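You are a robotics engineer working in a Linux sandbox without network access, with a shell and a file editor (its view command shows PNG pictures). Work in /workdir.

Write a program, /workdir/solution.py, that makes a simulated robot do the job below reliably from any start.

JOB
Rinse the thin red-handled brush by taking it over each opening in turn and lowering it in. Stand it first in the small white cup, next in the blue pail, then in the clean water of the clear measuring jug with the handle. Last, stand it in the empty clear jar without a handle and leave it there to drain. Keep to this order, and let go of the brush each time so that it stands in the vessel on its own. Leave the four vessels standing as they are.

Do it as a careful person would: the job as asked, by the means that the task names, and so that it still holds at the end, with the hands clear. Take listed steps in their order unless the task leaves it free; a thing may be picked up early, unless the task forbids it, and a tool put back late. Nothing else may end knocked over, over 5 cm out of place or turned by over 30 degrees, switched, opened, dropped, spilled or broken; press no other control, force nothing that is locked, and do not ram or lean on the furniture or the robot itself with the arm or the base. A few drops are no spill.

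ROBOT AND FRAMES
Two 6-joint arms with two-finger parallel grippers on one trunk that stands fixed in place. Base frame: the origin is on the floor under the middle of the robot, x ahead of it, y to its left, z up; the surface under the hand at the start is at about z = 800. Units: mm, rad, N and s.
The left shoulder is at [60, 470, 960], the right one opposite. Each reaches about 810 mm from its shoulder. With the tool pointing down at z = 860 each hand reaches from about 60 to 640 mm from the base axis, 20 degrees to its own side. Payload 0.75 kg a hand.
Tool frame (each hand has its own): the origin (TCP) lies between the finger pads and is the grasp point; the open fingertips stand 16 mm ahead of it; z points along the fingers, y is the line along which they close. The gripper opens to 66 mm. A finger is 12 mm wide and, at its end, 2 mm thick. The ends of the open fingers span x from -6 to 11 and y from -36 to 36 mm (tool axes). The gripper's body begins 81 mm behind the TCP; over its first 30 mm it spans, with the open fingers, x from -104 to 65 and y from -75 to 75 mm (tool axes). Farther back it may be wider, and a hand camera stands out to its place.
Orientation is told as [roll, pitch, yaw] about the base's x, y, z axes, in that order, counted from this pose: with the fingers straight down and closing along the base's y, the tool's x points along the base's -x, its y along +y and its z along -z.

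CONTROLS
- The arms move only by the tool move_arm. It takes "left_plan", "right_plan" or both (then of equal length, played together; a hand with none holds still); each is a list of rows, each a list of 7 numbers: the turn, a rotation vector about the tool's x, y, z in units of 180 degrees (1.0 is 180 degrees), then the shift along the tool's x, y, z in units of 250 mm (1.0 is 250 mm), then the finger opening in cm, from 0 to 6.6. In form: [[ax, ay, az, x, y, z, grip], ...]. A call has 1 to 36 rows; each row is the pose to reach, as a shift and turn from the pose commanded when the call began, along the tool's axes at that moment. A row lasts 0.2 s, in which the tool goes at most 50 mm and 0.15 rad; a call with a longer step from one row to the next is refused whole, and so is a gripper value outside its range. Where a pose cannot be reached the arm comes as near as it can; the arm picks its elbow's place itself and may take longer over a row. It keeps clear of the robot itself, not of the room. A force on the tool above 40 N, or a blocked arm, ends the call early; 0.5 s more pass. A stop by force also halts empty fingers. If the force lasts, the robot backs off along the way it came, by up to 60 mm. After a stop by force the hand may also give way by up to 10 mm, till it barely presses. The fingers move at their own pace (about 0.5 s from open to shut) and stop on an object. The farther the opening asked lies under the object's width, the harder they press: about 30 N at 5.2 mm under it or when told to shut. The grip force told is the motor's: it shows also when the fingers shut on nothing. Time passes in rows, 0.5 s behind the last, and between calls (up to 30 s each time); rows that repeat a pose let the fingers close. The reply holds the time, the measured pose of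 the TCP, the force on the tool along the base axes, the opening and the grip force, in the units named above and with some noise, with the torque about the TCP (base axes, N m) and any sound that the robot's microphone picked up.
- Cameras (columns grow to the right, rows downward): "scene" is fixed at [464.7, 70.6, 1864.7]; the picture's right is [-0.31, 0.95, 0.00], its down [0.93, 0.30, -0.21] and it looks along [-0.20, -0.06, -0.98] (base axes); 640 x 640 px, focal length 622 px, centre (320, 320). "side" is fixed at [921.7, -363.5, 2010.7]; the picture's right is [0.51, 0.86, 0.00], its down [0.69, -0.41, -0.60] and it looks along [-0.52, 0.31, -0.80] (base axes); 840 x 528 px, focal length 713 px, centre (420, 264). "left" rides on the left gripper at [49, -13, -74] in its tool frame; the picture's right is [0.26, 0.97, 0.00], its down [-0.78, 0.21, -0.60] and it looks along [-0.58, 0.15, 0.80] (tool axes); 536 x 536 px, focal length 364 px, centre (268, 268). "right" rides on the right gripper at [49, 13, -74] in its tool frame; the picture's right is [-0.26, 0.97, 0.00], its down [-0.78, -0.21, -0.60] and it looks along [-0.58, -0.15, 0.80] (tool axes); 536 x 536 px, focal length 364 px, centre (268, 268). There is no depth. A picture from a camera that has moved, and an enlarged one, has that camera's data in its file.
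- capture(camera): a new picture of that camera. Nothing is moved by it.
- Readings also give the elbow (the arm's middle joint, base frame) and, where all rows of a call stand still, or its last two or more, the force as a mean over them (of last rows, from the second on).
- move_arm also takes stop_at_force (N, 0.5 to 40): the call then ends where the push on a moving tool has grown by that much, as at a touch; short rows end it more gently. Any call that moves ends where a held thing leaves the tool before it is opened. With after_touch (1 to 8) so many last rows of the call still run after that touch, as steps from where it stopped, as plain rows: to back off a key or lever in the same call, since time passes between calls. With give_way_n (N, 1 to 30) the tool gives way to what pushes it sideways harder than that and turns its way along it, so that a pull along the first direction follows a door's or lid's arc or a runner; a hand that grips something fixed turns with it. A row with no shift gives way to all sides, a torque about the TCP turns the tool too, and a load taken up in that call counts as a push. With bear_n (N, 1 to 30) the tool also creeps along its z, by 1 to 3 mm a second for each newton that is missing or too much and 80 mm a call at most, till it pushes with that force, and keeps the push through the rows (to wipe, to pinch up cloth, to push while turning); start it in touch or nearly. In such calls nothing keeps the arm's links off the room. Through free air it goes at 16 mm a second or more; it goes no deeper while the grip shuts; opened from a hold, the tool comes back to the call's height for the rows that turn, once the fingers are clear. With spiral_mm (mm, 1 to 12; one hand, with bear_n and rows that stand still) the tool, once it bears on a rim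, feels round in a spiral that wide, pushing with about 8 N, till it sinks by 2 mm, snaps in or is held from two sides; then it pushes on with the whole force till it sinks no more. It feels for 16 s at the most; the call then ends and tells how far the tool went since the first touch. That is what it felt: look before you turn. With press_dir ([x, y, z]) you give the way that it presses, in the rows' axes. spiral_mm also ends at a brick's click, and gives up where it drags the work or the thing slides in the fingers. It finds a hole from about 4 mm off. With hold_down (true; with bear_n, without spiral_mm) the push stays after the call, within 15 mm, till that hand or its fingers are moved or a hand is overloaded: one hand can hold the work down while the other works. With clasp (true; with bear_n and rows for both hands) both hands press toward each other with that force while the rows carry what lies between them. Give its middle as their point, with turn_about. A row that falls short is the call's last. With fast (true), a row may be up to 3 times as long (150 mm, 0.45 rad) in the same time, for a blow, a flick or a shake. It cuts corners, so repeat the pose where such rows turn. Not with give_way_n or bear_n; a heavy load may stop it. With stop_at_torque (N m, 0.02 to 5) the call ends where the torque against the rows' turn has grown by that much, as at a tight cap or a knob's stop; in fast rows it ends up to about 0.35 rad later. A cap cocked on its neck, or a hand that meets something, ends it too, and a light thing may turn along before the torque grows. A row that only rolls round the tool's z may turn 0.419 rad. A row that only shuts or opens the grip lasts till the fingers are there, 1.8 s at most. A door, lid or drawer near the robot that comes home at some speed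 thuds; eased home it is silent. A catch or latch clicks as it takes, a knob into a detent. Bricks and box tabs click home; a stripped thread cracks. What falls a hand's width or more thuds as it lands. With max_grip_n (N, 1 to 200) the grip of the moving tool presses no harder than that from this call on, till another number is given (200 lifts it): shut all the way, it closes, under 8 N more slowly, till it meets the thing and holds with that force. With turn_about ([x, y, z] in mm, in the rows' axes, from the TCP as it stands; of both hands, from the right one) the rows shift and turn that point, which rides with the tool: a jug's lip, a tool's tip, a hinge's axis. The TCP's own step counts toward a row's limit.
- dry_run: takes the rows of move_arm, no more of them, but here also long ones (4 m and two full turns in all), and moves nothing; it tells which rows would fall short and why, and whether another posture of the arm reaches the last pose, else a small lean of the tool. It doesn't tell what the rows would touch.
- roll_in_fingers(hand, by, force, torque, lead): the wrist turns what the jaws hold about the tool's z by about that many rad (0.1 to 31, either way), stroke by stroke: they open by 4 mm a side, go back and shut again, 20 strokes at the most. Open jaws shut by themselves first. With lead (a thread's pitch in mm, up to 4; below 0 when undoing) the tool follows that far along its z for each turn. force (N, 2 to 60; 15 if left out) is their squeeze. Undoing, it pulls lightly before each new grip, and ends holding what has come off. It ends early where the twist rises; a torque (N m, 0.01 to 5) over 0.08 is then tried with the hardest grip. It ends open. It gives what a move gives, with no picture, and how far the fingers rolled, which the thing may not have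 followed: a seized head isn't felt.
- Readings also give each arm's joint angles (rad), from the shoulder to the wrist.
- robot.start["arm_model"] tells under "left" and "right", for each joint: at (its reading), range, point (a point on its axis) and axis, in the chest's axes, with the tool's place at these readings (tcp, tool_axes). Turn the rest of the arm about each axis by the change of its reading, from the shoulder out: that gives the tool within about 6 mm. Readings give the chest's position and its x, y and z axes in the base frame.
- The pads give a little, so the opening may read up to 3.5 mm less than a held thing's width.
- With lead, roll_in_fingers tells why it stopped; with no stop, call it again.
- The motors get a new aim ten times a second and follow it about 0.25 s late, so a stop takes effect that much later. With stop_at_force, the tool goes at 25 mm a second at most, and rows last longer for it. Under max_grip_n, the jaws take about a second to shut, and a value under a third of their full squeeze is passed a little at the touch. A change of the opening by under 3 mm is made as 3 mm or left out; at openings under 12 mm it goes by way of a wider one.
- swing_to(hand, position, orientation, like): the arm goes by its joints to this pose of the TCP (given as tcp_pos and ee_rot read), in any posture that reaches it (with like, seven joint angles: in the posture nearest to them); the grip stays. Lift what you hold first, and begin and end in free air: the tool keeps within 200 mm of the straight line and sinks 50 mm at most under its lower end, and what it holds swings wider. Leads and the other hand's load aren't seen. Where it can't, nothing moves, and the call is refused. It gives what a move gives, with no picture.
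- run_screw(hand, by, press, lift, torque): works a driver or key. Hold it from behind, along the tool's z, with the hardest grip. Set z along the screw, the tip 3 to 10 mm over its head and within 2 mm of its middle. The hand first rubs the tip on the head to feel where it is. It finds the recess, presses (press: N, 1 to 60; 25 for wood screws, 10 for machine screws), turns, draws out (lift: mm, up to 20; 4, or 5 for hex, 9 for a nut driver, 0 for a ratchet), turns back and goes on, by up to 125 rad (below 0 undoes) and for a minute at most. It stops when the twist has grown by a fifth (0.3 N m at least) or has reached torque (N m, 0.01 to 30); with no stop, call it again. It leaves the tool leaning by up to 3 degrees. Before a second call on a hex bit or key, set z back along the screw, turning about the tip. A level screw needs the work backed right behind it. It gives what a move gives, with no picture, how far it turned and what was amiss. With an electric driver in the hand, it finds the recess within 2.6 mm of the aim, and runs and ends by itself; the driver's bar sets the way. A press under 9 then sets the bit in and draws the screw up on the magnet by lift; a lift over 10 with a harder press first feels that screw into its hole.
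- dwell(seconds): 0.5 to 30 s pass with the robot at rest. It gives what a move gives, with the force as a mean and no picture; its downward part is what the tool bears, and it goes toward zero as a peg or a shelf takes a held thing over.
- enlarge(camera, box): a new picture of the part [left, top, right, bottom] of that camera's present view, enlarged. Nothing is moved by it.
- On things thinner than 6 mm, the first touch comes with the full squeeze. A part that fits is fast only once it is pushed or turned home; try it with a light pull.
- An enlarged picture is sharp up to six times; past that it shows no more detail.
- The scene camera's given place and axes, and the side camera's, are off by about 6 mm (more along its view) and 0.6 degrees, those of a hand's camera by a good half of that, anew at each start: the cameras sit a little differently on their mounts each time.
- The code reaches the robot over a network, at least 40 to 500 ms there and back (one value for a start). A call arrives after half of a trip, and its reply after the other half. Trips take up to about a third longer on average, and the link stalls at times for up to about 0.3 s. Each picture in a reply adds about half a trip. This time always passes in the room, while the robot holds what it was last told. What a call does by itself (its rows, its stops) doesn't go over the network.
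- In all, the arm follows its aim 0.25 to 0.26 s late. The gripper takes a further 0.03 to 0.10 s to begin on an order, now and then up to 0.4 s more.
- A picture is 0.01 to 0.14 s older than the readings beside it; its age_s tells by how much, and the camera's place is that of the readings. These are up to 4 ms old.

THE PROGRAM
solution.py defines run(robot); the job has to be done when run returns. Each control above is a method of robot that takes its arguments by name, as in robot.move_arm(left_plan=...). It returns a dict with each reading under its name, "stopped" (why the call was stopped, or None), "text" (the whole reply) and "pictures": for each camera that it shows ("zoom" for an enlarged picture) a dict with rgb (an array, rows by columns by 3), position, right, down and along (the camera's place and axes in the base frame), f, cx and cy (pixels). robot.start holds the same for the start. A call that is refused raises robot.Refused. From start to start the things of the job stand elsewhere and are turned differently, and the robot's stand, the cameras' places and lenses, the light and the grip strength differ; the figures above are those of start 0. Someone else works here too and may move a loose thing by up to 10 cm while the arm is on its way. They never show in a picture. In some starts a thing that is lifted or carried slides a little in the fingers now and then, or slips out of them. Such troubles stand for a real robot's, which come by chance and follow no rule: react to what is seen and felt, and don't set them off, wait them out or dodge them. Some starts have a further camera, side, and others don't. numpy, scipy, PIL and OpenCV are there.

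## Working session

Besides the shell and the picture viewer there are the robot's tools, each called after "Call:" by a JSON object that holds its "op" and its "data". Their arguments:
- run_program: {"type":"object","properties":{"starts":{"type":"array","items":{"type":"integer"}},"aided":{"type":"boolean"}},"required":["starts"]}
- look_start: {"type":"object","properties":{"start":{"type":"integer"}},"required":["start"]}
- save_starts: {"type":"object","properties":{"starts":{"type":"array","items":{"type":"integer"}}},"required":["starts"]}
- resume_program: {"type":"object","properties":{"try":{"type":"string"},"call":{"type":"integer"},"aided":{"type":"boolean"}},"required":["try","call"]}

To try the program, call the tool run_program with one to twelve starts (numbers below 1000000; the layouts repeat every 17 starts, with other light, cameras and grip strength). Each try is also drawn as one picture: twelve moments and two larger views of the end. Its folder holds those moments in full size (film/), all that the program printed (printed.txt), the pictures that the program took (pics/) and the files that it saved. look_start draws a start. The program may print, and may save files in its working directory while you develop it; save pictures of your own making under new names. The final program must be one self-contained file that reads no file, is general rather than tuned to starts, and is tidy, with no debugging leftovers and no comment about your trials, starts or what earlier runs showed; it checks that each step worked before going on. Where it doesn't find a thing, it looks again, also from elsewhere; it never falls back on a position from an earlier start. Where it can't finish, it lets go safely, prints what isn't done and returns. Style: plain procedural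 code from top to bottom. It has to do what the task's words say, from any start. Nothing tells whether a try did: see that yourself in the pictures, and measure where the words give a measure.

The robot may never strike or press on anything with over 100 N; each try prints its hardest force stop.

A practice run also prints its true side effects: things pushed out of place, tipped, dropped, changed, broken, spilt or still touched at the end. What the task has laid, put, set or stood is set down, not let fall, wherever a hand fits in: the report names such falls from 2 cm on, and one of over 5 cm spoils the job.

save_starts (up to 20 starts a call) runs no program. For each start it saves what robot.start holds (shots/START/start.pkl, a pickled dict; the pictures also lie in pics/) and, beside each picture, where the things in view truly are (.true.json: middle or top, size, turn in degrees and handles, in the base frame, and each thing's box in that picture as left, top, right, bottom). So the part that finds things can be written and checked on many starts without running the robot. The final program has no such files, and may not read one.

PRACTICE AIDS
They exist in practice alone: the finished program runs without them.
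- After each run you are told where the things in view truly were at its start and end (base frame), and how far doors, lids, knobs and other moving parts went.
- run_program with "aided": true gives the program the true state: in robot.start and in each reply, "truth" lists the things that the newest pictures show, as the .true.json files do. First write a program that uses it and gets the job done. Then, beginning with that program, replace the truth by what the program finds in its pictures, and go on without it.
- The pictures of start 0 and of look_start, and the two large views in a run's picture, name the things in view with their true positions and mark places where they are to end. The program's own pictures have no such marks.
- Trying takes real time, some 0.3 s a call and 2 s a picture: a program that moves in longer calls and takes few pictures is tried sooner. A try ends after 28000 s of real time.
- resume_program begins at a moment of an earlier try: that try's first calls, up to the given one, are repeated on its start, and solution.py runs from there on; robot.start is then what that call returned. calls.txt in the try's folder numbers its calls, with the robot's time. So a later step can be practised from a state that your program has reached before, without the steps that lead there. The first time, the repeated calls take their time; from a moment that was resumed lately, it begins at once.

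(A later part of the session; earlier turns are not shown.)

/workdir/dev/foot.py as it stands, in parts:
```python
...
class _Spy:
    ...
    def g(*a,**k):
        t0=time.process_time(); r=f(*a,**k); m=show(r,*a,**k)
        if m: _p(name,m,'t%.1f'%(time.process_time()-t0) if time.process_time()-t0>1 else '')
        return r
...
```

```bash
cd /workdir && grep -n -A2 -E "^ *1(1[5-9]|2[0-9]) " runs/022_start4052/log.txt | cut -c1-260 | head -40; cat dev/sheet.py; timeout 100 python dev/sheet.py runs/022_start4052 18 19 20
```

```text
96:115 244.4 LOOK 17 True t2.6 sup [[39, 166, 89, 66], [0, 88, 16, 0], [27, 139, 93, 53]] brush [37, 39, 23] others [96, 98] strain 8 vis [635 230 883] seen cup,pail,jug,jar
97-            right fix [-0.9 -1.6  0.3  0.1 -0.2  0.1]
98-            tip [594.2 -28.4 803.8] lean 54 in pail ERR butt [-0.5 -0.6 -3.6] tip [ 3.6 -0.2  1.3] gauge [ 6.8 -4.8] truetip [ 63.8 -23.3   2.5]
99:115 244.4 transfer =========== pail True t30.2
100:115 244.4 plan_pick jug: left station 10 angle 35 roll 180 
101:116 257.4 travel right True q [-0.2 -0.   1.4  0.6  1.9 -1.6] err [ 0.3 -1.5  5.5] margin 3 
102:121 260.9 LOOK 18 True t2.0 sup [[80, 245, 135, 61], [54, 117, 80, 96], [35, 129, 107, 80]] brush [33, 12, 15] others [62, 66] strain 12 vis [944 863 946] seen cup,pail,jug,jar
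103-            right fix [-0.3  1.2 -1.7  0.2  0.   0.1]
104-            tip [591.5 -28.2 802.5] lean 52 in pail ERR butt [-0.  -0.1 -1.1] tip [ 0.6 -1.   0.1] gauge [ 7.  -3.9] truetip [ 63.8 -23.3   2.5]
105:123 271.5 travel left True q [-0.9  0.6  1.   0.2  1.3  2.6] err [ 0.7  0.5 -1. ] margin 7 
106:128 272.9 LOOK 19 False t3.7 sup [[40, 191, 93, 52], [6, 118, 72, 27], [0, 86, 8, 0]] brush [29, 20, 27] others [14, 77] strain 10 vis [599 626 124] seen cup,pail,jug,jar MOVED jar [ 5.8 72.6]
107-            left fix [ 2.6  1.1  1.8 -1.4  0.   0.5]
108-            tip [591.9 -26.6 802.6] lean 53 in pail ERR butt [-0.4 -0.7 -1.2] tip [ 0.9 -0.1  0.1] gauge [ 7.1 -3.2] truetip [ 63.8 -23.3   2.5]
109:128 272.9 transfer =========== jug None t9.2
110-130 285.5 travel left True q [ 0.4  0.   1.3 -0.5  2.   1.8] err [-1.2  0.7 -2. ] margin 7 
111-135 288.3 LOOK 20 True t1.8 sup [[78, 247, 128, 96], [52, 111, 88, 87], [28, 137, 108, 75]] brush [33, 14, 14] others [62, 65] strain 5 vis [944 861 918] seen cup,pail,jug,jar
import sys,cv2,numpy as np
d=sys.argv[1]; ims=[cv2.imread(f'{d}/look{int(n):02d}.jpg') for n in sys.argv[2:]]
for im,n in zip(ims,sys.argv[2:]): cv2.putText(im,n,(5,25),0,0.9,(0,0,255),2)
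cv2.imwrite('/workdir/dev/a.png',np.vstack(ims))
```

View /workdir/dev/a.png

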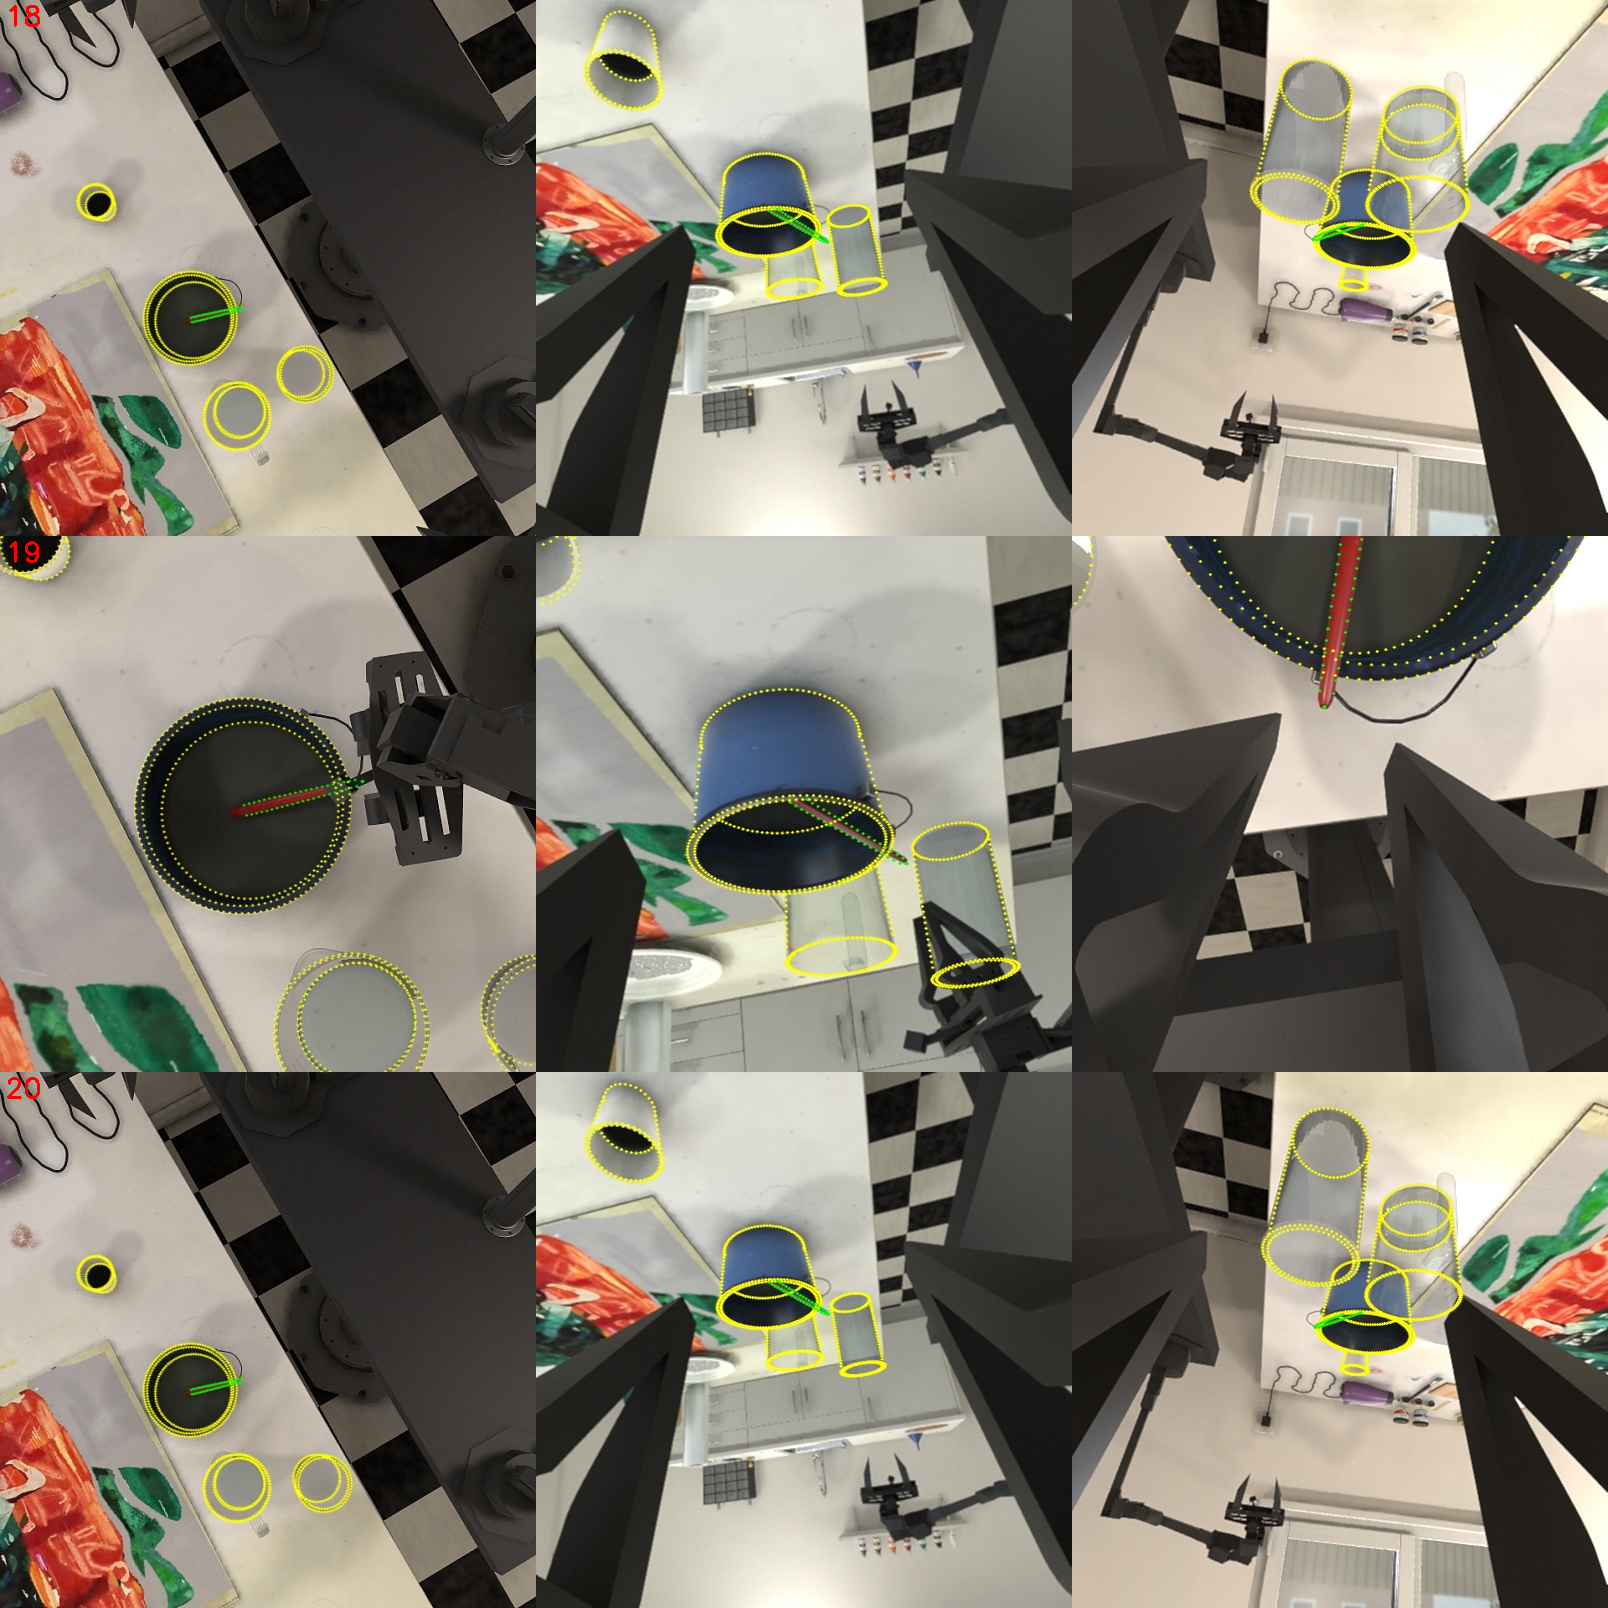

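```bash
cd /workdir && awk '$1>=74 && $1<=116 {p=1} $1>116 && $1 ~ /^[0-9]+$/ {p=0} p' runs/022_start4050/log.txt | cut -c1-260 | head -60; timeout 100 python dev/sheet.py runs/022_start4050 11 13 14
```

```text
 74 150.0 slide_to True err [-1.3 -0.4  0.4] 0.4 deg F [  6.   5. -10.] 
 74 150.0 feel_down ends [-0.2 -0.1  2. ] 
 75 151.0 set_fingers right True 8.8 F [13.  6. -2.] 
 76 152.8 slide_to True err [1.  0.6 0.6] 0.6 deg F [ -3.  -1. -12.] 
 77 155.5 slide_to True err [ 0.9 -0.9 -0.3] 0.2 deg F [  1.  -1. -11.] 
 81 156.5 LOOK 10 True t2.6 sup [[91, 154, 0, 56], [0, 0, 0, 0], [10, 83, 0, 11]] brush [15, 49, 27] others [73] strain 3 vis [522   0 236] seen cup,pail,jar
            right fix [-2.6  1.1  0.9  0.4 -0.3  0. ] held [-85.4  -0.2 -19.1] 68 tipshift [-1.   0.4  3. ] w 8.8
            tip [ 327.9 -123.8  917.8] lean 90 in None ERR butt [0.8 1.  0.1] tip [-0.4  1.1  0.8] gauge [-0.6 -8.9] truetip [-141.2  -66.   117. ]
 81 156.5 plan_stance cup: [330.   6. 195.] 
 82 164.1 travel right True q [ 0.6  0.3  1.4 -0.5  0.9  1.1] err [-0.9  0.8  0.7] margin 2 
 86 165.3 LOOK 11 True t3.5 sup [[0, 198, 0, 0], [0, 0, 0, 0], [26, 146, 0, 6]] brush [12, 24, 24] others [57] strain 10 vis [280   0 370] seen cup,pail
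            right fix [ 1.5  3.6  1.  -0.5 -0.1  1.1] held [-84.7  -0.2 -21.9] 68 tipshift [ 1.7  0.7 -5.1] w 8.8
            tip [ 521.7 -219.9  923.7] lean 27 in None ERR butt [ 5.8 -2.3  8. ] tip [ 3.7 -6.3  7.8] gauge [ 0.  -9.2] truetip [ -1.1   9.7 115.8]
 87 170.6 slide_to True err [-0.8  0.6 -3.1] 0.6 deg F [4. 4. 8.] 
 88 173.8 slide_to True err [ 0.2 -1.1 -1. ] 0.5 deg F [5. 2. 7.] 
 92 174.9 LOOK 12 True t3.3 sup [[2, 144, 0, 0], [1, 0, 0, 0], [27, 135, 0, 10]] brush [13, 26, 28] others [67] strain 4 vis [215  26 384] seen cup,pail
            right fix [-0.3  2.1  0.   0.   0.5  0.5] held [-85.5  -0.3 -22.8] 68 tipshift [-1.   0.3 -0.4] w 8.8
            tip [ 507.6 -216.4  825.8] lean 28 in None ERR butt [ 5.9 -3.6  8.3] tip [ 4.2 -6.   8.4] gauge [ 0.3 -9.6] truetip [-15.9  13.2  17.4]
 93 180.2 slide_to True err [ 3.1 -0.6  7.1] 1.2 deg F [ 5.  2. 10.] 
 97 181.2 LOOK 13 True t3.3 sup [[1, 135, 0, 0], [1, 0, 0, 0], [29, 144, 0, 13]] brush [16, 27, 30] others [67] strain 3 vis [203  35 395] seen cup,pail
            right fix [0.  1.7 0.7 0.1 0.1 0.4] held [-88.1  -0.5 -16.1] 72 tipshift [ 2.1  0.2 -6.3] w 8.8
            tip [ 506.3 -213.7  812.1] lean 31 in cup ERR butt [ 5.4 -3.   8.4] tip [ 3.5 -5.7  8.6] gauge [  1.  -10.3] truetip [-15.2  15.3   3.6]
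 98 186.3 slide_to True err [ 2.2 -0.7  3.7] 1.0 deg F [4. 1. 7.] 
102 187.4 LOOK 14 False t3.4 sup [[0, 126, 0, 0], [19, 0, 0, 0], [7, 145, 0, 14]] brush [23, 26, 35] others [58] strain 6 vis [198  43 398] seen cup,pail
            right fix [-2.4  3.3 -1.6  0.7  0.4  0.4] held [-91.6  -0.8  -3.1] 79 tipshift [  3.2  -0.1 -13.2] w 9.0
            tip [ 494.8 -209.6  810. ] lean 35 in cup ERR butt [-4.2  1.8  4.5] tip [-6.7  2.4  6.2] gauge [  9.7 -14.4] truetip [-17.2  12.4   3.8]
103 195.1 slide_to True err [-1.6  1.5 -5. ] 0.5 deg F [  0.  -2. -10.] 
103 195.1 plan_stance cup: [  0.   6. 180.] 
104 196.9 travel right True q [ 0.6  0.3  1.6 -0.8  0.7  1.1] err [-0.3  0.6 -1.1] margin 2 
108 198.0 LOOK 15 True t3.2 sup [[0, 177, 0, 12], [0, 0, 0, 0], [4, 146, 0, 9]] brush [32, 24, 44] others [105] strain 16 vis [262   0 370] seen pail,jar GONEcup
            right fix [-4.7  4.5 -3.6  0.1  0.2  1. ] held [-91.8   0.2  -0. ] 80 tipshift [ 0.4 -0.7  0.4] w 9.0
            tip [ 515.  -224.9  905.4] lean 28 in None ERR butt [-12.5   4.3  -0.2] tip [-13.9   2.    0.6] gauge [ 15.3 -13. ] truetip [ 10.6  -2.8 104.8]
110 208.6 travel right True q [-0.4  0.1  1.3  0.5  2.  -1.7] err [-0.6 -1.2  2.5] margin 2 
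111 211.0 travel left True q [ 0.4  0.1  1.2 -0.6  2.   1.7] err [-0.2 -0.4 -0. ] margin 159 
115 212.1 LOOK 16 False t2.7 sup [[59, 201, 100, 86], [24, 19, 0, 16], [4, 117, 88, 48]] brush [0, 44, 22] others [58] strain 10 vis [962 215 815] seen cup,pail,jug,jar MOVED cup [-15.2   2.5] MOVED jar [ 0.3 -2.8]
            right fix [-1.6  0.7  3.4 -0.5 -0.4 -0.4] held [-91.7  -0.4   0.8] 80 tipshift [-0.1 -0.8  1.9] w 9.0
            left fix [ 1.8 -2.7 -1.5 -0.3  0.2 -0.2]
            tip [ 390.2 -596.6 1071.2] lean 51 in None ERR butt [-3.1 -0.6  4.1] tip [-4.2 -0.6  4.3] gauge [  0.1 -10.5] truetip [-108.7 -374.4  266.9]
115 212.1 survey True t2.9
115 212.1 plan_stance cup: [ 30.   6. 225.] 
116 218.5 travel right True q [ 0.2  0.5  1.3  1.2  1.2 -1.3] err [ 1.4 -3.  -3.4] margin 4 
```

View /workdir/dev/a.png

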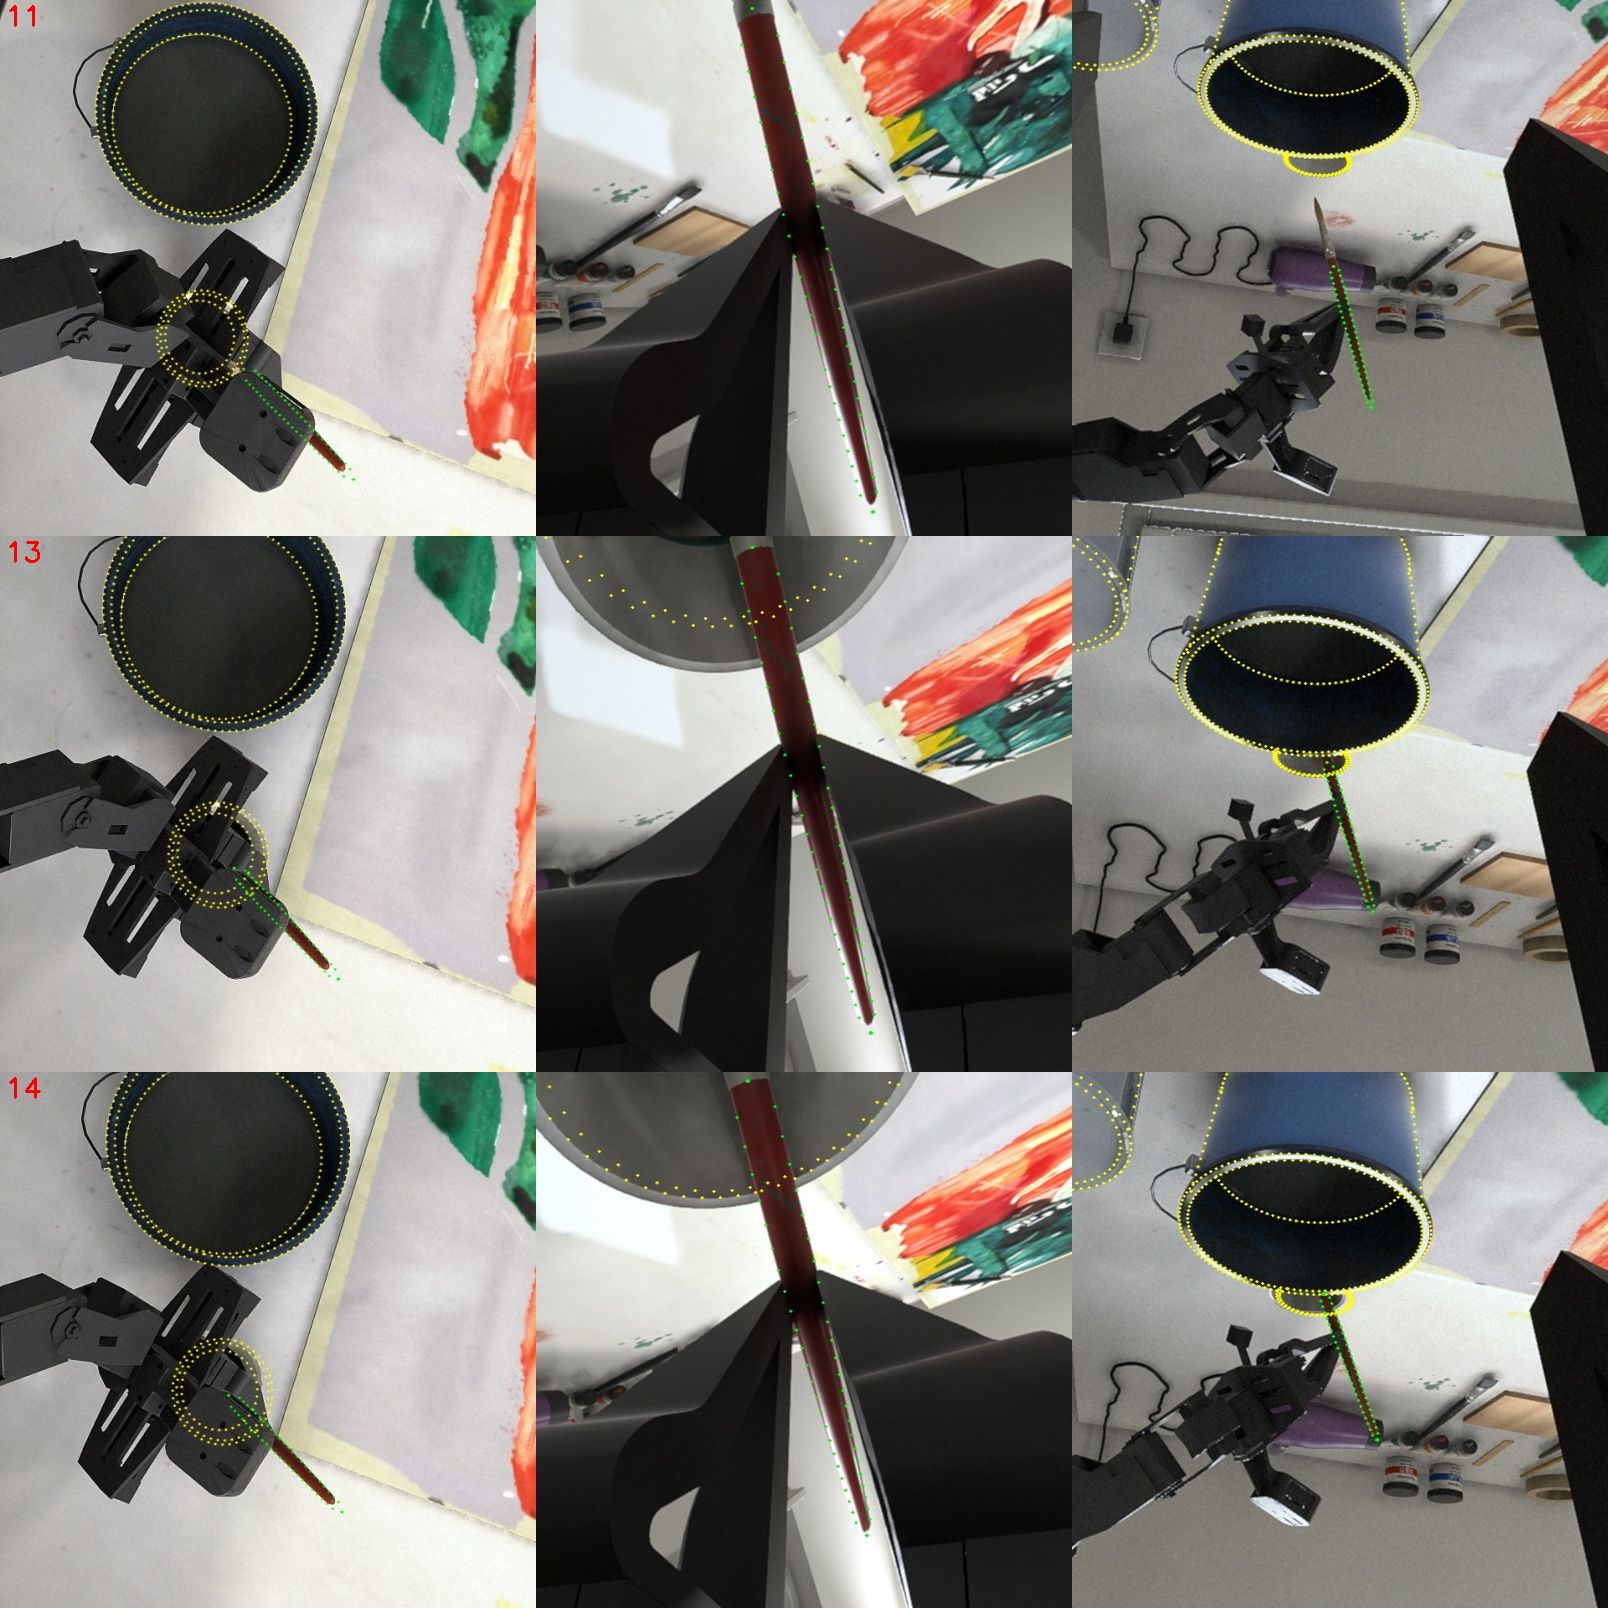

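```bash
cd /workdir && cat dev/rp.py; echo ------; cat dev/rs.py; echo -----; cat dev/lib.py; echo ----; cat dev/ed.py; ls dev/R | head -3; ls dev/R | wc -l; cat dev/set.txt | head -50 | tr '\n' ' '
```

```text
# python dev/rp.py tag dir  -> one replay, pickled
import sys
tag,d=sys.argv[1:3]; sys.argv=sys.argv[:1]
exec(open('/workdir/dev/replay.py').read())
os.makedirs(f'dev/R/{tag}',exist_ok=True)
pickle.dump(replay(d,18 if "1016" in d else 46),open(f'dev/R/{tag}/{d.split("/")[-1]}.pkl','wb'))
------
import sys
tag=sys.argv[1]; quiet=len(sys.argv)>2; sys.argv=sys.argv[:1]
exec(open('/workdir/dev/replay.py').read())
R=sum([pickle.load(open(f,'rb')) for f in sorted(glob.glob(f'dev/R/{tag}/*.pkl'))],[])
E=np.array([r['err'] for r in R if 'err' in r]); m=np.maximum(np.linalg.norm(E[:,:3],axis=1),np.linalg.norm(E[:,3:],axis=1))
print(len(R),'notfound',sum(not r['found'] for r in R),'notok',sum(not r['ok'] for r in R),'rms',np.sqrt((E**2).mean(0)),'mean',E.mean(0),'pct',np.percentile(m,[50,75,90,97,99,100]),'t %.1f'%np.mean([r['t'] for r in R]))
V=np.array([(r['sup'][i,:4].sum(),r['vis'][i],r['doubt'][i],np.linalg.norm(r['fix'][i,:3]),np.linalg.norm(r['fix'][i,3:])) for r in R for i in (1,2) if r['n']>1])
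k=V[:,1]>60; print('share pct',np.percentile(V[k,0]/V[k,1],[0,1,3,10,25,50,90]),'n',k.sum(),'of',len(k))
k=(V[:,0]>40)&(V[:,2]>.02); print('fix',k.sum(),np.percentile(V[k,3],[50,90,99,100]),np.percentile(V[k,4],[50,90,99,100]))
for r in R if not quiet else ():
    if not r['found'] or ('err' in r and np.abs(r['err']).max()>7) or (not r['ok'] and r['n']>1): print(' '.join(line(r).split()))
-----
import pickle, time, sys, glob
for f in ('a_head','b_kin','d_see','c_plan','e_job'): exec(compile(open(__import__('os').environ.get('SRC','/workdir/src')+f'/{f}.py').read(), f, 'exec'))
np.set_printoptions(precision=2,suppress=True,linewidth=220)
NM={'mixing cup':'cup','water pail':'pail','measuring jug':'jug','clear water jar':'jar'}
def truexy(truth):
    o={}
    for t in truth:
        if t['name'] in NM:
            c=np.array(t['centre'][:2]); a=np.radians(t['yaw'])
            if NM[t['name']]=='jug':
                d=np.array(t['handles'][0][:2])-c; c=c-15*d/np.linalg.norm(d)
            if NM[t['name']]=='pail': c=c+2*np.array([np.sin(a),-np.cos(a)])
            o[NM[t['name']]]=c
    return o
def truebrush(truth):
    for t in truth:
        if t['name']=='red round brush':
            a=np.radians(t['yaw']); c=np.array(t['centre']); h=t['foot_top_z'][1]-t['foot_top_z'][0]
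            tl=np.arcsin(np.clip(h/210.24,0,1))-0.048 if h>22 else 0.
            ax=np.array([np.cos(a)*np.cos(tl),np.sin(a)*np.cos(tl),-np.sin(tl)])
            return c-105*ax, ax
def draw(rgb,view,places,brush):
    im=np.ascontiguousarray(rgb).copy(); P,T,sh=outlines(view['C'],places,brush)
    for p,s in zip(project(view,P,T)[0],sh):
        if abs(p)<2000: cv2.circle(im,(int((p.real-.5)*16),int((p.imag-.5)*16)),14,(0,255,0) if s[4]>0 else (255,255,0),-1,cv2.LINE_AA,4)
    return im
def lifted_tip(world,b,src): return above(world,src) if src else tip_of(b)+40*UP
import json
def shotworld(i):
    s=pickle.load(open(f'shots/{i}/start.pkl','rb')); tr={}
    for f in glob.glob(f'shots/{i}/pics/*.true.json'):
        j=json.load(open(f)); j=j if isinstance(j,list) else j.get('things',j)
        for t in j: tr[t['name']]=t
    tr=list(tr.values())
    return dict(places=truexy(tr),brush=truebrush(tr),arms={h:dict(make_arm(s,h),mount=(np.array([49,13.*SIDE[h],-74]),None)) for h in HANDS})
----
def sub(f,a,b,n=1):
    s=open(f).read(); assert s.count(a)>=1,(f,a); open(f,'w').write(s.replace(a,b) if n==0 else s.replace(a,b,n))
H,K,S,P,J=['/workdir/src/%s.py'%n for n in ('a_head','b_kin','d_see','c_plan','e_job')]
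a
b
c
20
runs/010_start1012 runs/010_start1013 runs/010_start1014 runs/010_start1015 runs/010_start1017 runs/010_start1018 runs/010_start1019 runs/010_start1020 runs/010_start1021 runs/010_start1022 runs/015_start3007 runs/015_start3011 
```

```bash
cd /workdir && cat dev/replay.py; cat dev/nudge.py; ls runs/0{14,17,18,22}_* -d | wc -l; ls runs/022_start4050 | head -80 | tr '\n' ' '; du -sh runs
```

```text
# chained replay of recorded looks:  python dev/replay.py tag dir...
import sys,os
os.environ['OMP_NUM_THREADS']=os.environ['OPENBLAS_NUM_THREADS']='1'
exec(open('/workdir/dev/lib.py').read())
cv2.setNumThreads(1)
import copy
class Fake:
    def __init__(s,lens): s.start=dict(pictures=lens)
    def load(s,L):
        s.L=L; s.pics=[dict(p,rgb=cv2.imdecode(p['rgb'],1)) for p in L['pics']]; s.i=0
    def dwell(s,seconds): return s.L['reply']
    def capture(s,camera,box=None):
        p=s.pics[('scene','right','left').index(camera)]; return dict(pictures={camera:p,'zoom':p})
    enlarge=capture
FITS=[]; _adj=adjust
def adjust(views,*a,**k):
    r=_adj(views,*a,**k)
    if len(views)>1: FITS.append(r)
    return r
def replay(d,upto=99,hook=None,show=()):
    out=[]; world=None
    for n in range(1,upto+1):
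        f=f'{d}/look{n:02d}.pkl'
        if not os.path.exists(f): break
        L=pickle.load(open(f,'rb')); w0=L['world']
        if world is None:
            world=copy.deepcopy(w0); rb=Fake(None); rb.load(L); rb.start['pictures']=dict(zip(('scene','right','left'),rb.pics))
            for a in world['arms'].values(): a.update(errors=[],unsure=2.8,seen_at=np.zeros(6))
        rb.load(L)
        for h,a in world['arms'].items():
            b=w0['arms'][h]
            if b['held'] is None and a['held'] is not None:
                a['held']=None
                v=vessel_holding(world['places'],world['brush']) if world['brush'] else None
                if v: world['brush']=leaning_brush(world['places'],v,lean_of(world['brush'][1])[0],VESSELS[v]['corner'])
            elif b['held'] is not None and a['held'] is None: a['held']=b['held']
            a['opening']=b['opening']
        if hook: hook(n,world,rb,L)
        before=copy.deepcopy(world); FITS.clear(); t0=time.process_time()
        ok=look(rb,world,L['focus']); t0=time.process_time()-t0
        tr=list(L['truth'].values()); tb,tx=truebrush(tr),truexy(tr); br=world['brush']
        r=dict(d=d,n=n,ok=ok,t=t0,found=br is not None,held=None,focus=L['focus'] is not None)
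        fit=[f for f in FITS if f['places'] is world['places']][0]; r['sup']=fit['support']; r['strain']=fit['strain']; r['vis']=fit['visible'].sum(1); r['visv']=fit['visible']; r['doubt']=[v['doubt'][3] for v in fit['views']]; r['ev']={k:vessel_scores(fit['views'],k,xy[None])[0] for k,xy in world['places'].items()}
        if tb is not None and tx:
            v=min(tx,key=lambda v:np.linalg.norm(tx[v]-tip_of(tb)[:2])); g=np.r_[world['places'].get(v,tx[v])-tx[v],0]; r['v']=v
            r['g']={v:world['places'][v]-tx[v] for v in tx if v in world['places']}
            err=lambda b:np.r_[b[0]-tb[0]-g,tip_of(b)-tip_of(tb)-g]
            if br is not None: r['err']=err(br)
            r['alts']=[(round(f['support'][:,4].sum()),round(np.abs(err(f['brush'])).max()),round(f['strain'])) for f in FITS if f['brush'] is not None]
        for h,a in world['arms'].items():
            if a['held'] is not None: r['held']=np.r_[a['held'][0]-before['arms'][h]['held'][0],tip_of(a['held'])-tip_of(before['arms'][h]['held'])]
        r['fix']=np.array([v['fix'][:6] for v in fit['views']])*[1,1,1,57,57,57]
        out.append(r)
        if n in show:
            cv2.imwrite(f'/workdir/dev/show{list(show).index(n)}.png',np.hstack([cv2.resize(draw(p['rgb'],v,fit['places'],fit['brush']),(536,536),interpolation=cv2.INTER_AREA) for p,v in zip(rb.pics,fit['views'])])[...,::-1])
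    return out
def line(r):
    np.set_printoptions(precision=1)
    return '%s %2d %s %s err %s held %s sup %s ves %s vis %s alts %s'%(r['d'][5:],r['n'],r['ok'],r.get('v'),r.get('err'),r['held'],r['sup'][:,4].round().astype(int),r['sup'][:,:4].sum(1).round().astype(int),r['vis'].astype(int),r.get('alts'))
if __name__=='__main__' and len(sys.argv)>2:
    from multiprocessing import Pool
    with Pool(2) as p: R=sum(p.map(replay,sys.argv[2:],1),[])
    pickle.dump(R,open(f'/workdir/dev/R_{sys.argv[1]}.pkl','wb'))
    E=np.array([r['err'] for r in R if 'err' in r]); m=np.maximum(np.linalg.norm(E[:,:3],axis=1),np.linalg.norm(E[:,3:],axis=1))
    print(len(R),'notfound',sum(not r['found'] for r in R),'notok',sum(not r['ok'] for r in R),'rms',np.sqrt((E**2).mean(0)),'mean',E.mean(0),'pct',np.percentile(m,[50,75,90,97,100]),'t %.1f'%np.mean([r['t'] for r in R]))
    for r in R:
        if not r['found'] or ('err' in r and np.abs(r['err']).max()>6) or (not r['ok'] and r['n']>1): print(' '.join(line(r).split()))
exec(open('/workdir/dev/lib.py').read())
for d in sys.argv[1:]:
    last={}
    for f in sorted(glob.glob(d+'/look*.pkl'),key=lambda f:int(f.split('look')[1][:-4])):
        L=pickle.load(open(f,'rb')); t=truexy(list(L['truth'].values()))
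        for k,v in t.items():
            if k in last and np.linalg.norm(v-last[k])>.8: print(d,f[-7:-4],k,v-last[k],[h for h,a in L['world']['arms'].items() if a['held'] is not None])
            last[k]=v
44
calls.txt film film.png log.txt look01.jpg look01.pkl look02.jpg look02.pkl look03.jpg look03.pkl look04.jpg look04.pkl look05.jpg look05.pkl look06.jpg look06.pkl look07.jpg look07.pkl look08.jpg look08.pkl look09.jpg look09.pkl look10.jpg look10.pkl look11.jpg look11.pkl look12.jpg look12.pkl look13.jpg look13.pkl look14.jpg look14.pkl look15.jpg look15.pkl look16.jpg look16.pkl look17.jpg look17.pkl look18.jpg look18.pkl look19.jpg look19.pkl look20.jpg look20.pkl look21.jpg look21.pkl look22.jpg look22.pkl look23.jpg look23.pkl look24.jpg look24.pkl look25.jpg look25.pkl look26.jpg look26.pkl look27.jpg look27.pkl look28.jpg look28.pkl look29.jpg look29.pkl look30.jpg look30.pkl look31.jpg look31.pkl look32.jpg look32.pkl look33.jpg look33.pkl look34.jpg look34.pkl look35.jpg look35.pkl look36.jpg look36.pkl look37.jpg look37.pkl look38.jpg look38.pkl 16G	runs
```

```bash
cd /workdir && cat > dev/errs.py <<'EOF'
import sys,re,numpy as np
np.set_printoptions(precision=1,suppress=True,linewidth=200)
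rows=[]
for d in sys.argv[1:]:
    t=open(d+'/log.txt').read().replace('\n            ',' | ')
    for l in t.split('\n'):
        m=re.search(r'LOOK (\d+) (\w+).* in (\w+) ERR butt \[(.*?)\] tip \[(.*?)\].*truetip \[(.*?)\]',l)
        if not m: continue
        b,tp,tt=[np.array(g.split(),float) for g in m.groups()[3:]]
        rows.append((d[5:],int(m.group(1)),'held' in l,b,tp,tt,m.group(3),l))
for held in (False,True):
    R=[r for r in rows if r[2]==held and np.hypot(*r[5][:2])<90]
    E=np.array([np.r_[r[3],r[4]] for r in R])
    print('held',held,len(R),'mean',E.mean(0),'rms',np.sqrt((E**2).mean(0)),'tipz pct',np.percentile(E[:,5],[0,1,5,50,95,99,100]),'tipxy',np.percentile(np.hypot(E[:,3],E[:,4]),[50,90,99,100]))
    for r in R:
        if abs(r[4][2])>5 or np.hypot(*r[4][:2])>6.5: print('  ',r[0],r[1],r[3],r[4],r[5],r[6],re.search(r'brush \[.*?\]',r[7]).group(0),re.search(r'strain \d+ vis \[.*?\]',r[7]).group(0))
EOF
python dev/errs.py runs/0{14,17,18,22}_*; timeout 400 python dev/nudge.py runs/0{17,18,22}_* 2>/dev/null | awk '{print}' | head -80
```

```text
held False 810 mean [-0.3  0.2 -1.7  0.4 -0.3 -0.8] rms [2.3 2.6 5.  3.4 2.3 7.1] tipz pct [-28.2  -2.5  -1.9  -0.8   0.4   0.9 185.1] tipxy [ 1.6  3.4  7.3 90.6]
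   014_start4017 14 [-0.   0.2 -2.5] [-16.3 -15.3   0.7] [ 57.3 -35.3   2.4] pail brush [8, 8, 10] strain 7 vis [345 217 612]
   014_start4023 30 [-2.8  1.5 -4.5] [  6.5 -11.7  -1.5] [-7.3 13.   4.3] jar brush [32, 18, 0] strain 3 vis [736 647 173]
   018_start4034 7 [-8.7 12.4 -2.3] [  2.7  -3.6 -21.9] [-17.2  18.2  27.3] cup brush [37, -4, 10] strain 25 vis [962 926 897]
   018_start4034 8 [-14.8  19.2   2.1] [  1.4  -3.2 -24.2] [-17.2  18.2  27.3] cup brush [37, -14, 15] strain 11 vis [953 925 628]
   018_start4034 9 [-14.8  20.2   2.8] [  0.1  -5.7 -24.5] [-17.2  18.2  27.3] cup brush [15, 6, 7] strain 8 vis [276 149 414]
   018_start4034 10 [-25.2  19.8   7.8] [  4.2  -1.1 -24.7] [-17.2  18.2  27.3] cup brush [-1, 43, 1] strain 2 vis [270 117 414]
   018_start4034 11 [-6.7 14.4 -2. ] [  3.7  -4.6 -24.9] [-16.2  20.2  30.9] cup brush [38, -11, 11] strain 29 vis [962 924 913]
   018_start4034 12 [-13.   25.1   4.7] [  2.7  -3.6 -27.6] [-16.2  20.2  30.9] cup brush [36, -20, 12] strain 11 vis [954 926 629]
   018_start4034 13 [-15.7  23.9   4.5] [  3.4  -2.8 -27.9] [-16.2  20.2  30.9] cup brush [28, 32, 8] strain 9 vis [394  37 415]
   018_start4034 14 [-18.2  26.8   7.4] [  4.   -2.8 -28.2] [-16.2  20.2  30.9] cup brush [16, 41, 2] strain 4 vis [381  33 416]
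   018_start4036 35 [1.9 1.1 1.7] [ -0.5 -12.1  -1.2] [-5.  18.1  3.6] jar brush [43, 11, 0] strain 11 vis [618 840 216]
   018_start4040 37 [-1.  -1.9 -5.8] [-0.3 10.  -0.5] [ 9.3 28.1  2.9] jar brush [21, 11, 11] strain 5 vis [992 835 887]
   018_start4040 38 [-0.8 -2.  -4.5] [-1.   7.7 -0.3] [ 9.3 28.1  2.9] jar brush [19, 13, 10] strain 4 vis [992 705 885]
   018_start4042 36 [-1.2 -0.8 -5.3] [ 0.6 18.1 -1.6] [  1.6 -15.    4.3] jar brush [12, 14, 27] strain 4 vis [968 854 813]
   018_start4042 37 [-1.4 -0.3 -3.9] [ 0.7 13.  -1.4] [  1.6 -15.    4.3] jar brush [16, 14, 28] strain 3 vis [968 946 813]
   018_start4042 38 [-0.4  1.  -2.9] [-2.4  7.  -1.8] [  1.6 -15.    4.3] jar brush [14, 17, 26] strain 4 vis [355 722 387]
   022_start4056 14 [  34.8   20.5 -126.8] [-85.7  29.5 185.1] [ 61.7 -29.7   3.9] None brush [0, 35, -1] strain 4 vis [606 162 564]
held True 703 mean [ 0.3  2.  -1.2  1.3  1.7  0.2] rms [11.7 19.6  2.1 11.5 21.3  2.3] tipz pct [-30.5  -3.9  -2.    0.2   2.5   5.2   9.8] tipxy [  2.1   3.8  75.8 335.3]
   014_start4019 6 [  3.4 -10.5   4.7] [  2.4 -11.    4.8] [ -2.5   0.9 108.4] None brush [-13, 32, -2] strain 3 vis [306 477 457]
   014_start4020 6 [ 3.3 -1.6  8. ] [ 4.6 -3.4  6.9] [ -4.3  12.5 116.9] None brush [41, 26, 30] strain 9 vis [239   0 350]
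   014_start4021 7 [-0.2  3.6 -2.9] [-0.1 -1.6 -5.3] [-6.7  9.6 30.9] None brush [30, 36, 19] strain 2 vis [141  39 288]
   014_start4023 35 [40.  -4.3 -3.4] [ 43.5 -21.1  -1.1] [ -8.5  21.  206.5] None brush [36, 4, 16] strain 3 vis [479 359 145]
   014_start4023 36 [ 31.7 -20.3  -2.3] [ 30.6 -22.8  -1.9] [-21.3  23.6 209.2] None brush [14, 5, 25] strain 3 vis [313 615 393]
   014_start4023 37 [143.2 242.9   0.1] [142.7 273.7  -3.5] [ 32.2 -20.8 187. ] None brush [8, 0, 19] strain 6 vis [943 781 592]
   014_start4023 38 [ 38.8 130.7  -0.7] [ 34.8 158.1  -3.2] [ 29.3 -19.4 178.3] None brush [13, 1, 30] strain 7 vis [943 841 618]
   014_start4023 39 [169.3  82.5  -1.6] [166.9 107.8  -4. ] [ 30.1 -18.3 178.3] None brush [4, 7, 30] strain 1 vis [943 650 385]
   014_start4023 40 [ 70.7 317.7   0.5] [ 68.4 328.2  -0.3] [ 30.7 -12.9 176.5] None brush [0, 2, 29] strain 2 vis [943 827 458]
   014_start4023 41 [-39.5  43.2  -3.1] [-23.   52.3  -1.5] [ 19.  -40.5 208. ] None brush [0, -19, 33] strain 0 vis [446 601   0]
   014_start4023 43 [140.1 246.   -1.4] [136.8 262.8  -3.4] [ 33.7 -18.  180.3] None brush [9, 3, 28] strain 2 vis [943 778 580]
   014_start4023 44 [ 36.3 139.6  -2.2] [ 33.8 148.4  -2.8] [ 30.9 -13.  179.5] None brush [15, 0, 33] strain 5 vis [943 839 615]
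   017_start4027 6 [-74.3  -3.4  -0.8] [-76.   -5.4   0. ] [ 79.8   6.6 108.7] None brush [38, 18, 46] strain 3 vis [320  44 388]
   017_start4030 6 [-73.9 -35.2   1.7] [-72.4 -36.2   0.8] [ 64.6  25.1 105.4] None brush [35, 21, 34] strain 3 vis [258  60 240]
   017_start4030 27 [-42.  -23.    0.3] [-41.8 -23.6   0. ] [ 39.1  18.8 182.5] None brush [19, 34, 18] strain 3 vis [476 627 307]
   018_start4034 15 [-18.2  21.2   6.2] [  8.9  -5.6 -30.5] [ -6.1   1.3 140. ] None brush [8, 25, 3] strain 4 vis [428   0 226]
   018_start4034 16 [-21.6  15.6   0.1] [ 13.4 -10.6 -29.8] [-10.3  11.8 139.9] None brush [11, 38, 4] strain 3 vis [405   0 340]
   018_start4037 22 [ 2.1  0.1 -1.3] [1.  6.8 2.7] [ -1.   -2.2 181. ] None brush [12, 42, 23] strain 8 vis [280 702 454]
   018_start4045 34 [-0.3  1.1 -2.3] [ 0.2 -8.2  2.2] [  9.7 -26.7  24.6] None brush [0, 14, 13] strain 3 vis [146 644 150]
   022_start4050 11 [ 5.8 -2.3  8. ] [ 3.7 -6.3  7.8] [ -1.1   9.7 115.8] None brush [12, 24, 24] strain 10 vis [280   0 370]
   022_start4050 12 [ 5.9 -3.6  8.3] [ 4.2 -6.   8.4] [-15.9  13.2  17.4] None brush [13, 26, 28] strain 4 vis [215  26 384]
   022_start4050 13 [ 5.4 -3.   8.4] [ 3.5 -5.7  8.6] [-15.2  15.3   3.6] cup brush [16, 27, 30] strain 3 vis [203  35 395]
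   022_start4050 14 [-4.2  1.8  4.5] [-6.7  2.4  6.2] [-17.2  12.4   3.8] cup brush [23, 26, 35] strain 6 vis [198  43 398]
   022_start4050 15 [-12.5   4.3  -0.2] [-13.9   2.    0.6] [ 10.6  -2.8 104.8] None brush [32, 24, 44] strain 16 vis [262   0 370]
   022_start4050 18 [0.7 2.5 3.4] [-2.8 -1.8  6. ] [-9.4 -3.4 22.7] None brush [36, 45, 31] strain 5 vis [341 328 447]
   022_start4055 11 [ 1.  -0.1  1.8] [-2.8  6.9  5.2] [  6.8 -11.9  90.9] None brush [33, 22, 19] strain 10 vis [143   0 325]
   022_start4057 27 [-3.6 -2.   8.2] [-1.4  0.5  9.8] [ -3.4  -0.6 150.5] None brush [0, -5, 25] strain 8 vis [564 671 355]
runs/017_start4026 k19 cup [-1.  0.] ['right']
runs/017_start4026 k32 jug [-0.98 -1.94] ['left']
runs/017_start4028 k13 cup [1. 0.] ['left']
runs/017_start4029 k13 cup [-3. -2.] ['right']
runs/017_start4030 k15 cup [-2.  0.] ['right']
runs/017_start4031 k13 cup [-1.  0.] ['right']
runs/017_start4032 k16 cup [-1. -1.] ['right']
runs/018_start4034 k11 cup [ 2. -1.] []
runs/018_start4034 k15 cup [-1.  1.] ['right']
runs/018_start4034 k18 cup [-1.  1.] ['right']
runs/018_start4034 k20 cup [-1.  0.] ['right']
runs/018_start4034 k25 cup [-3.  0.] ['right']
runs/018_start4036 k35 jar [0. 1.] []
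runs/018_start4037 k13 cup [-2.  0.] ['right']
runs/018_start4038 k13 cup [0. 2.] ['left']
runs/018_start4039 k18 cup [-2.  0.] ['right']
runs/018_start4040 k13 cup [0. 1.] ['right']
runs/018_start4041 k11 cup [-3.  1.] ['right']
runs/018_start4041 k19 cup [-1.  0.] ['right']
runs/018_start4042 k14 cup [1. 0.] []
runs/018_start4042 k18 cup [-2.  1.] ['right']
runs/018_start4043 k29 jug [-0.06 -1.16] []
runs/018_start4043 k37 jug [0.06 1.16] []
runs/018_start4043 k45 jar [0. 1.] []
runs/018_start4044 k22 jug [-1.19 -0.01] []
runs/018_start4044 k35 jug [1.19 0.01] ['left']
runs/018_start4045 k13 cup [1. 0.] ['right']
runs/018_start4045 k14 cup [0. 1.] []
runs/018_start4045 k18 cup [-1.  0.] ['left']
runs/022_start4022 k13 cup [0. 1.] ['right']
runs/022_start4022 k18 cup [-2.  0.] ['right']
runs/022_start4039 k18 cup [-2.  0.] ['right']
runs/022_start4050 k13 cup [-2.  1.] ['right']
runs/022_start4050 k14 cup [-8.  3.] ['right']
runs/022_start4050 k15 cup [-6. -1.] ['right']
runs/022_start4050 k19 cup [1. 1.] []
runs/022_start4050 k23 cup [-2. -1.] ['right']
runs/022_start4050 k26 cup [-1.  0.] ['right']
runs/022_start4050 k27 cup [-1. -1.] []
runs/022_start4050 k31 cup [-1. -1.] ['right']
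runs/022_start4052 k19 jar [ 5. 73.] []
runs/022_start4053 k15 cup [-1.  0.] ['right']
runs/022_start4053 k16 cup [0. 1.] []
runs/022_start4054 k11 cup [-2.  0.] ['right']
runs/022_start4054 k15 cup [0. 1.] []
runs/022_start4054 k19 cup [-2.  0.] ['right']
runs/022_start4056 k13 cup [-1.  0.] ['right']
runs/022_start4057 k06 cup [-2.  1.] []
runs/022_start4058 k19 cup [-2.  0.] ['right']
```

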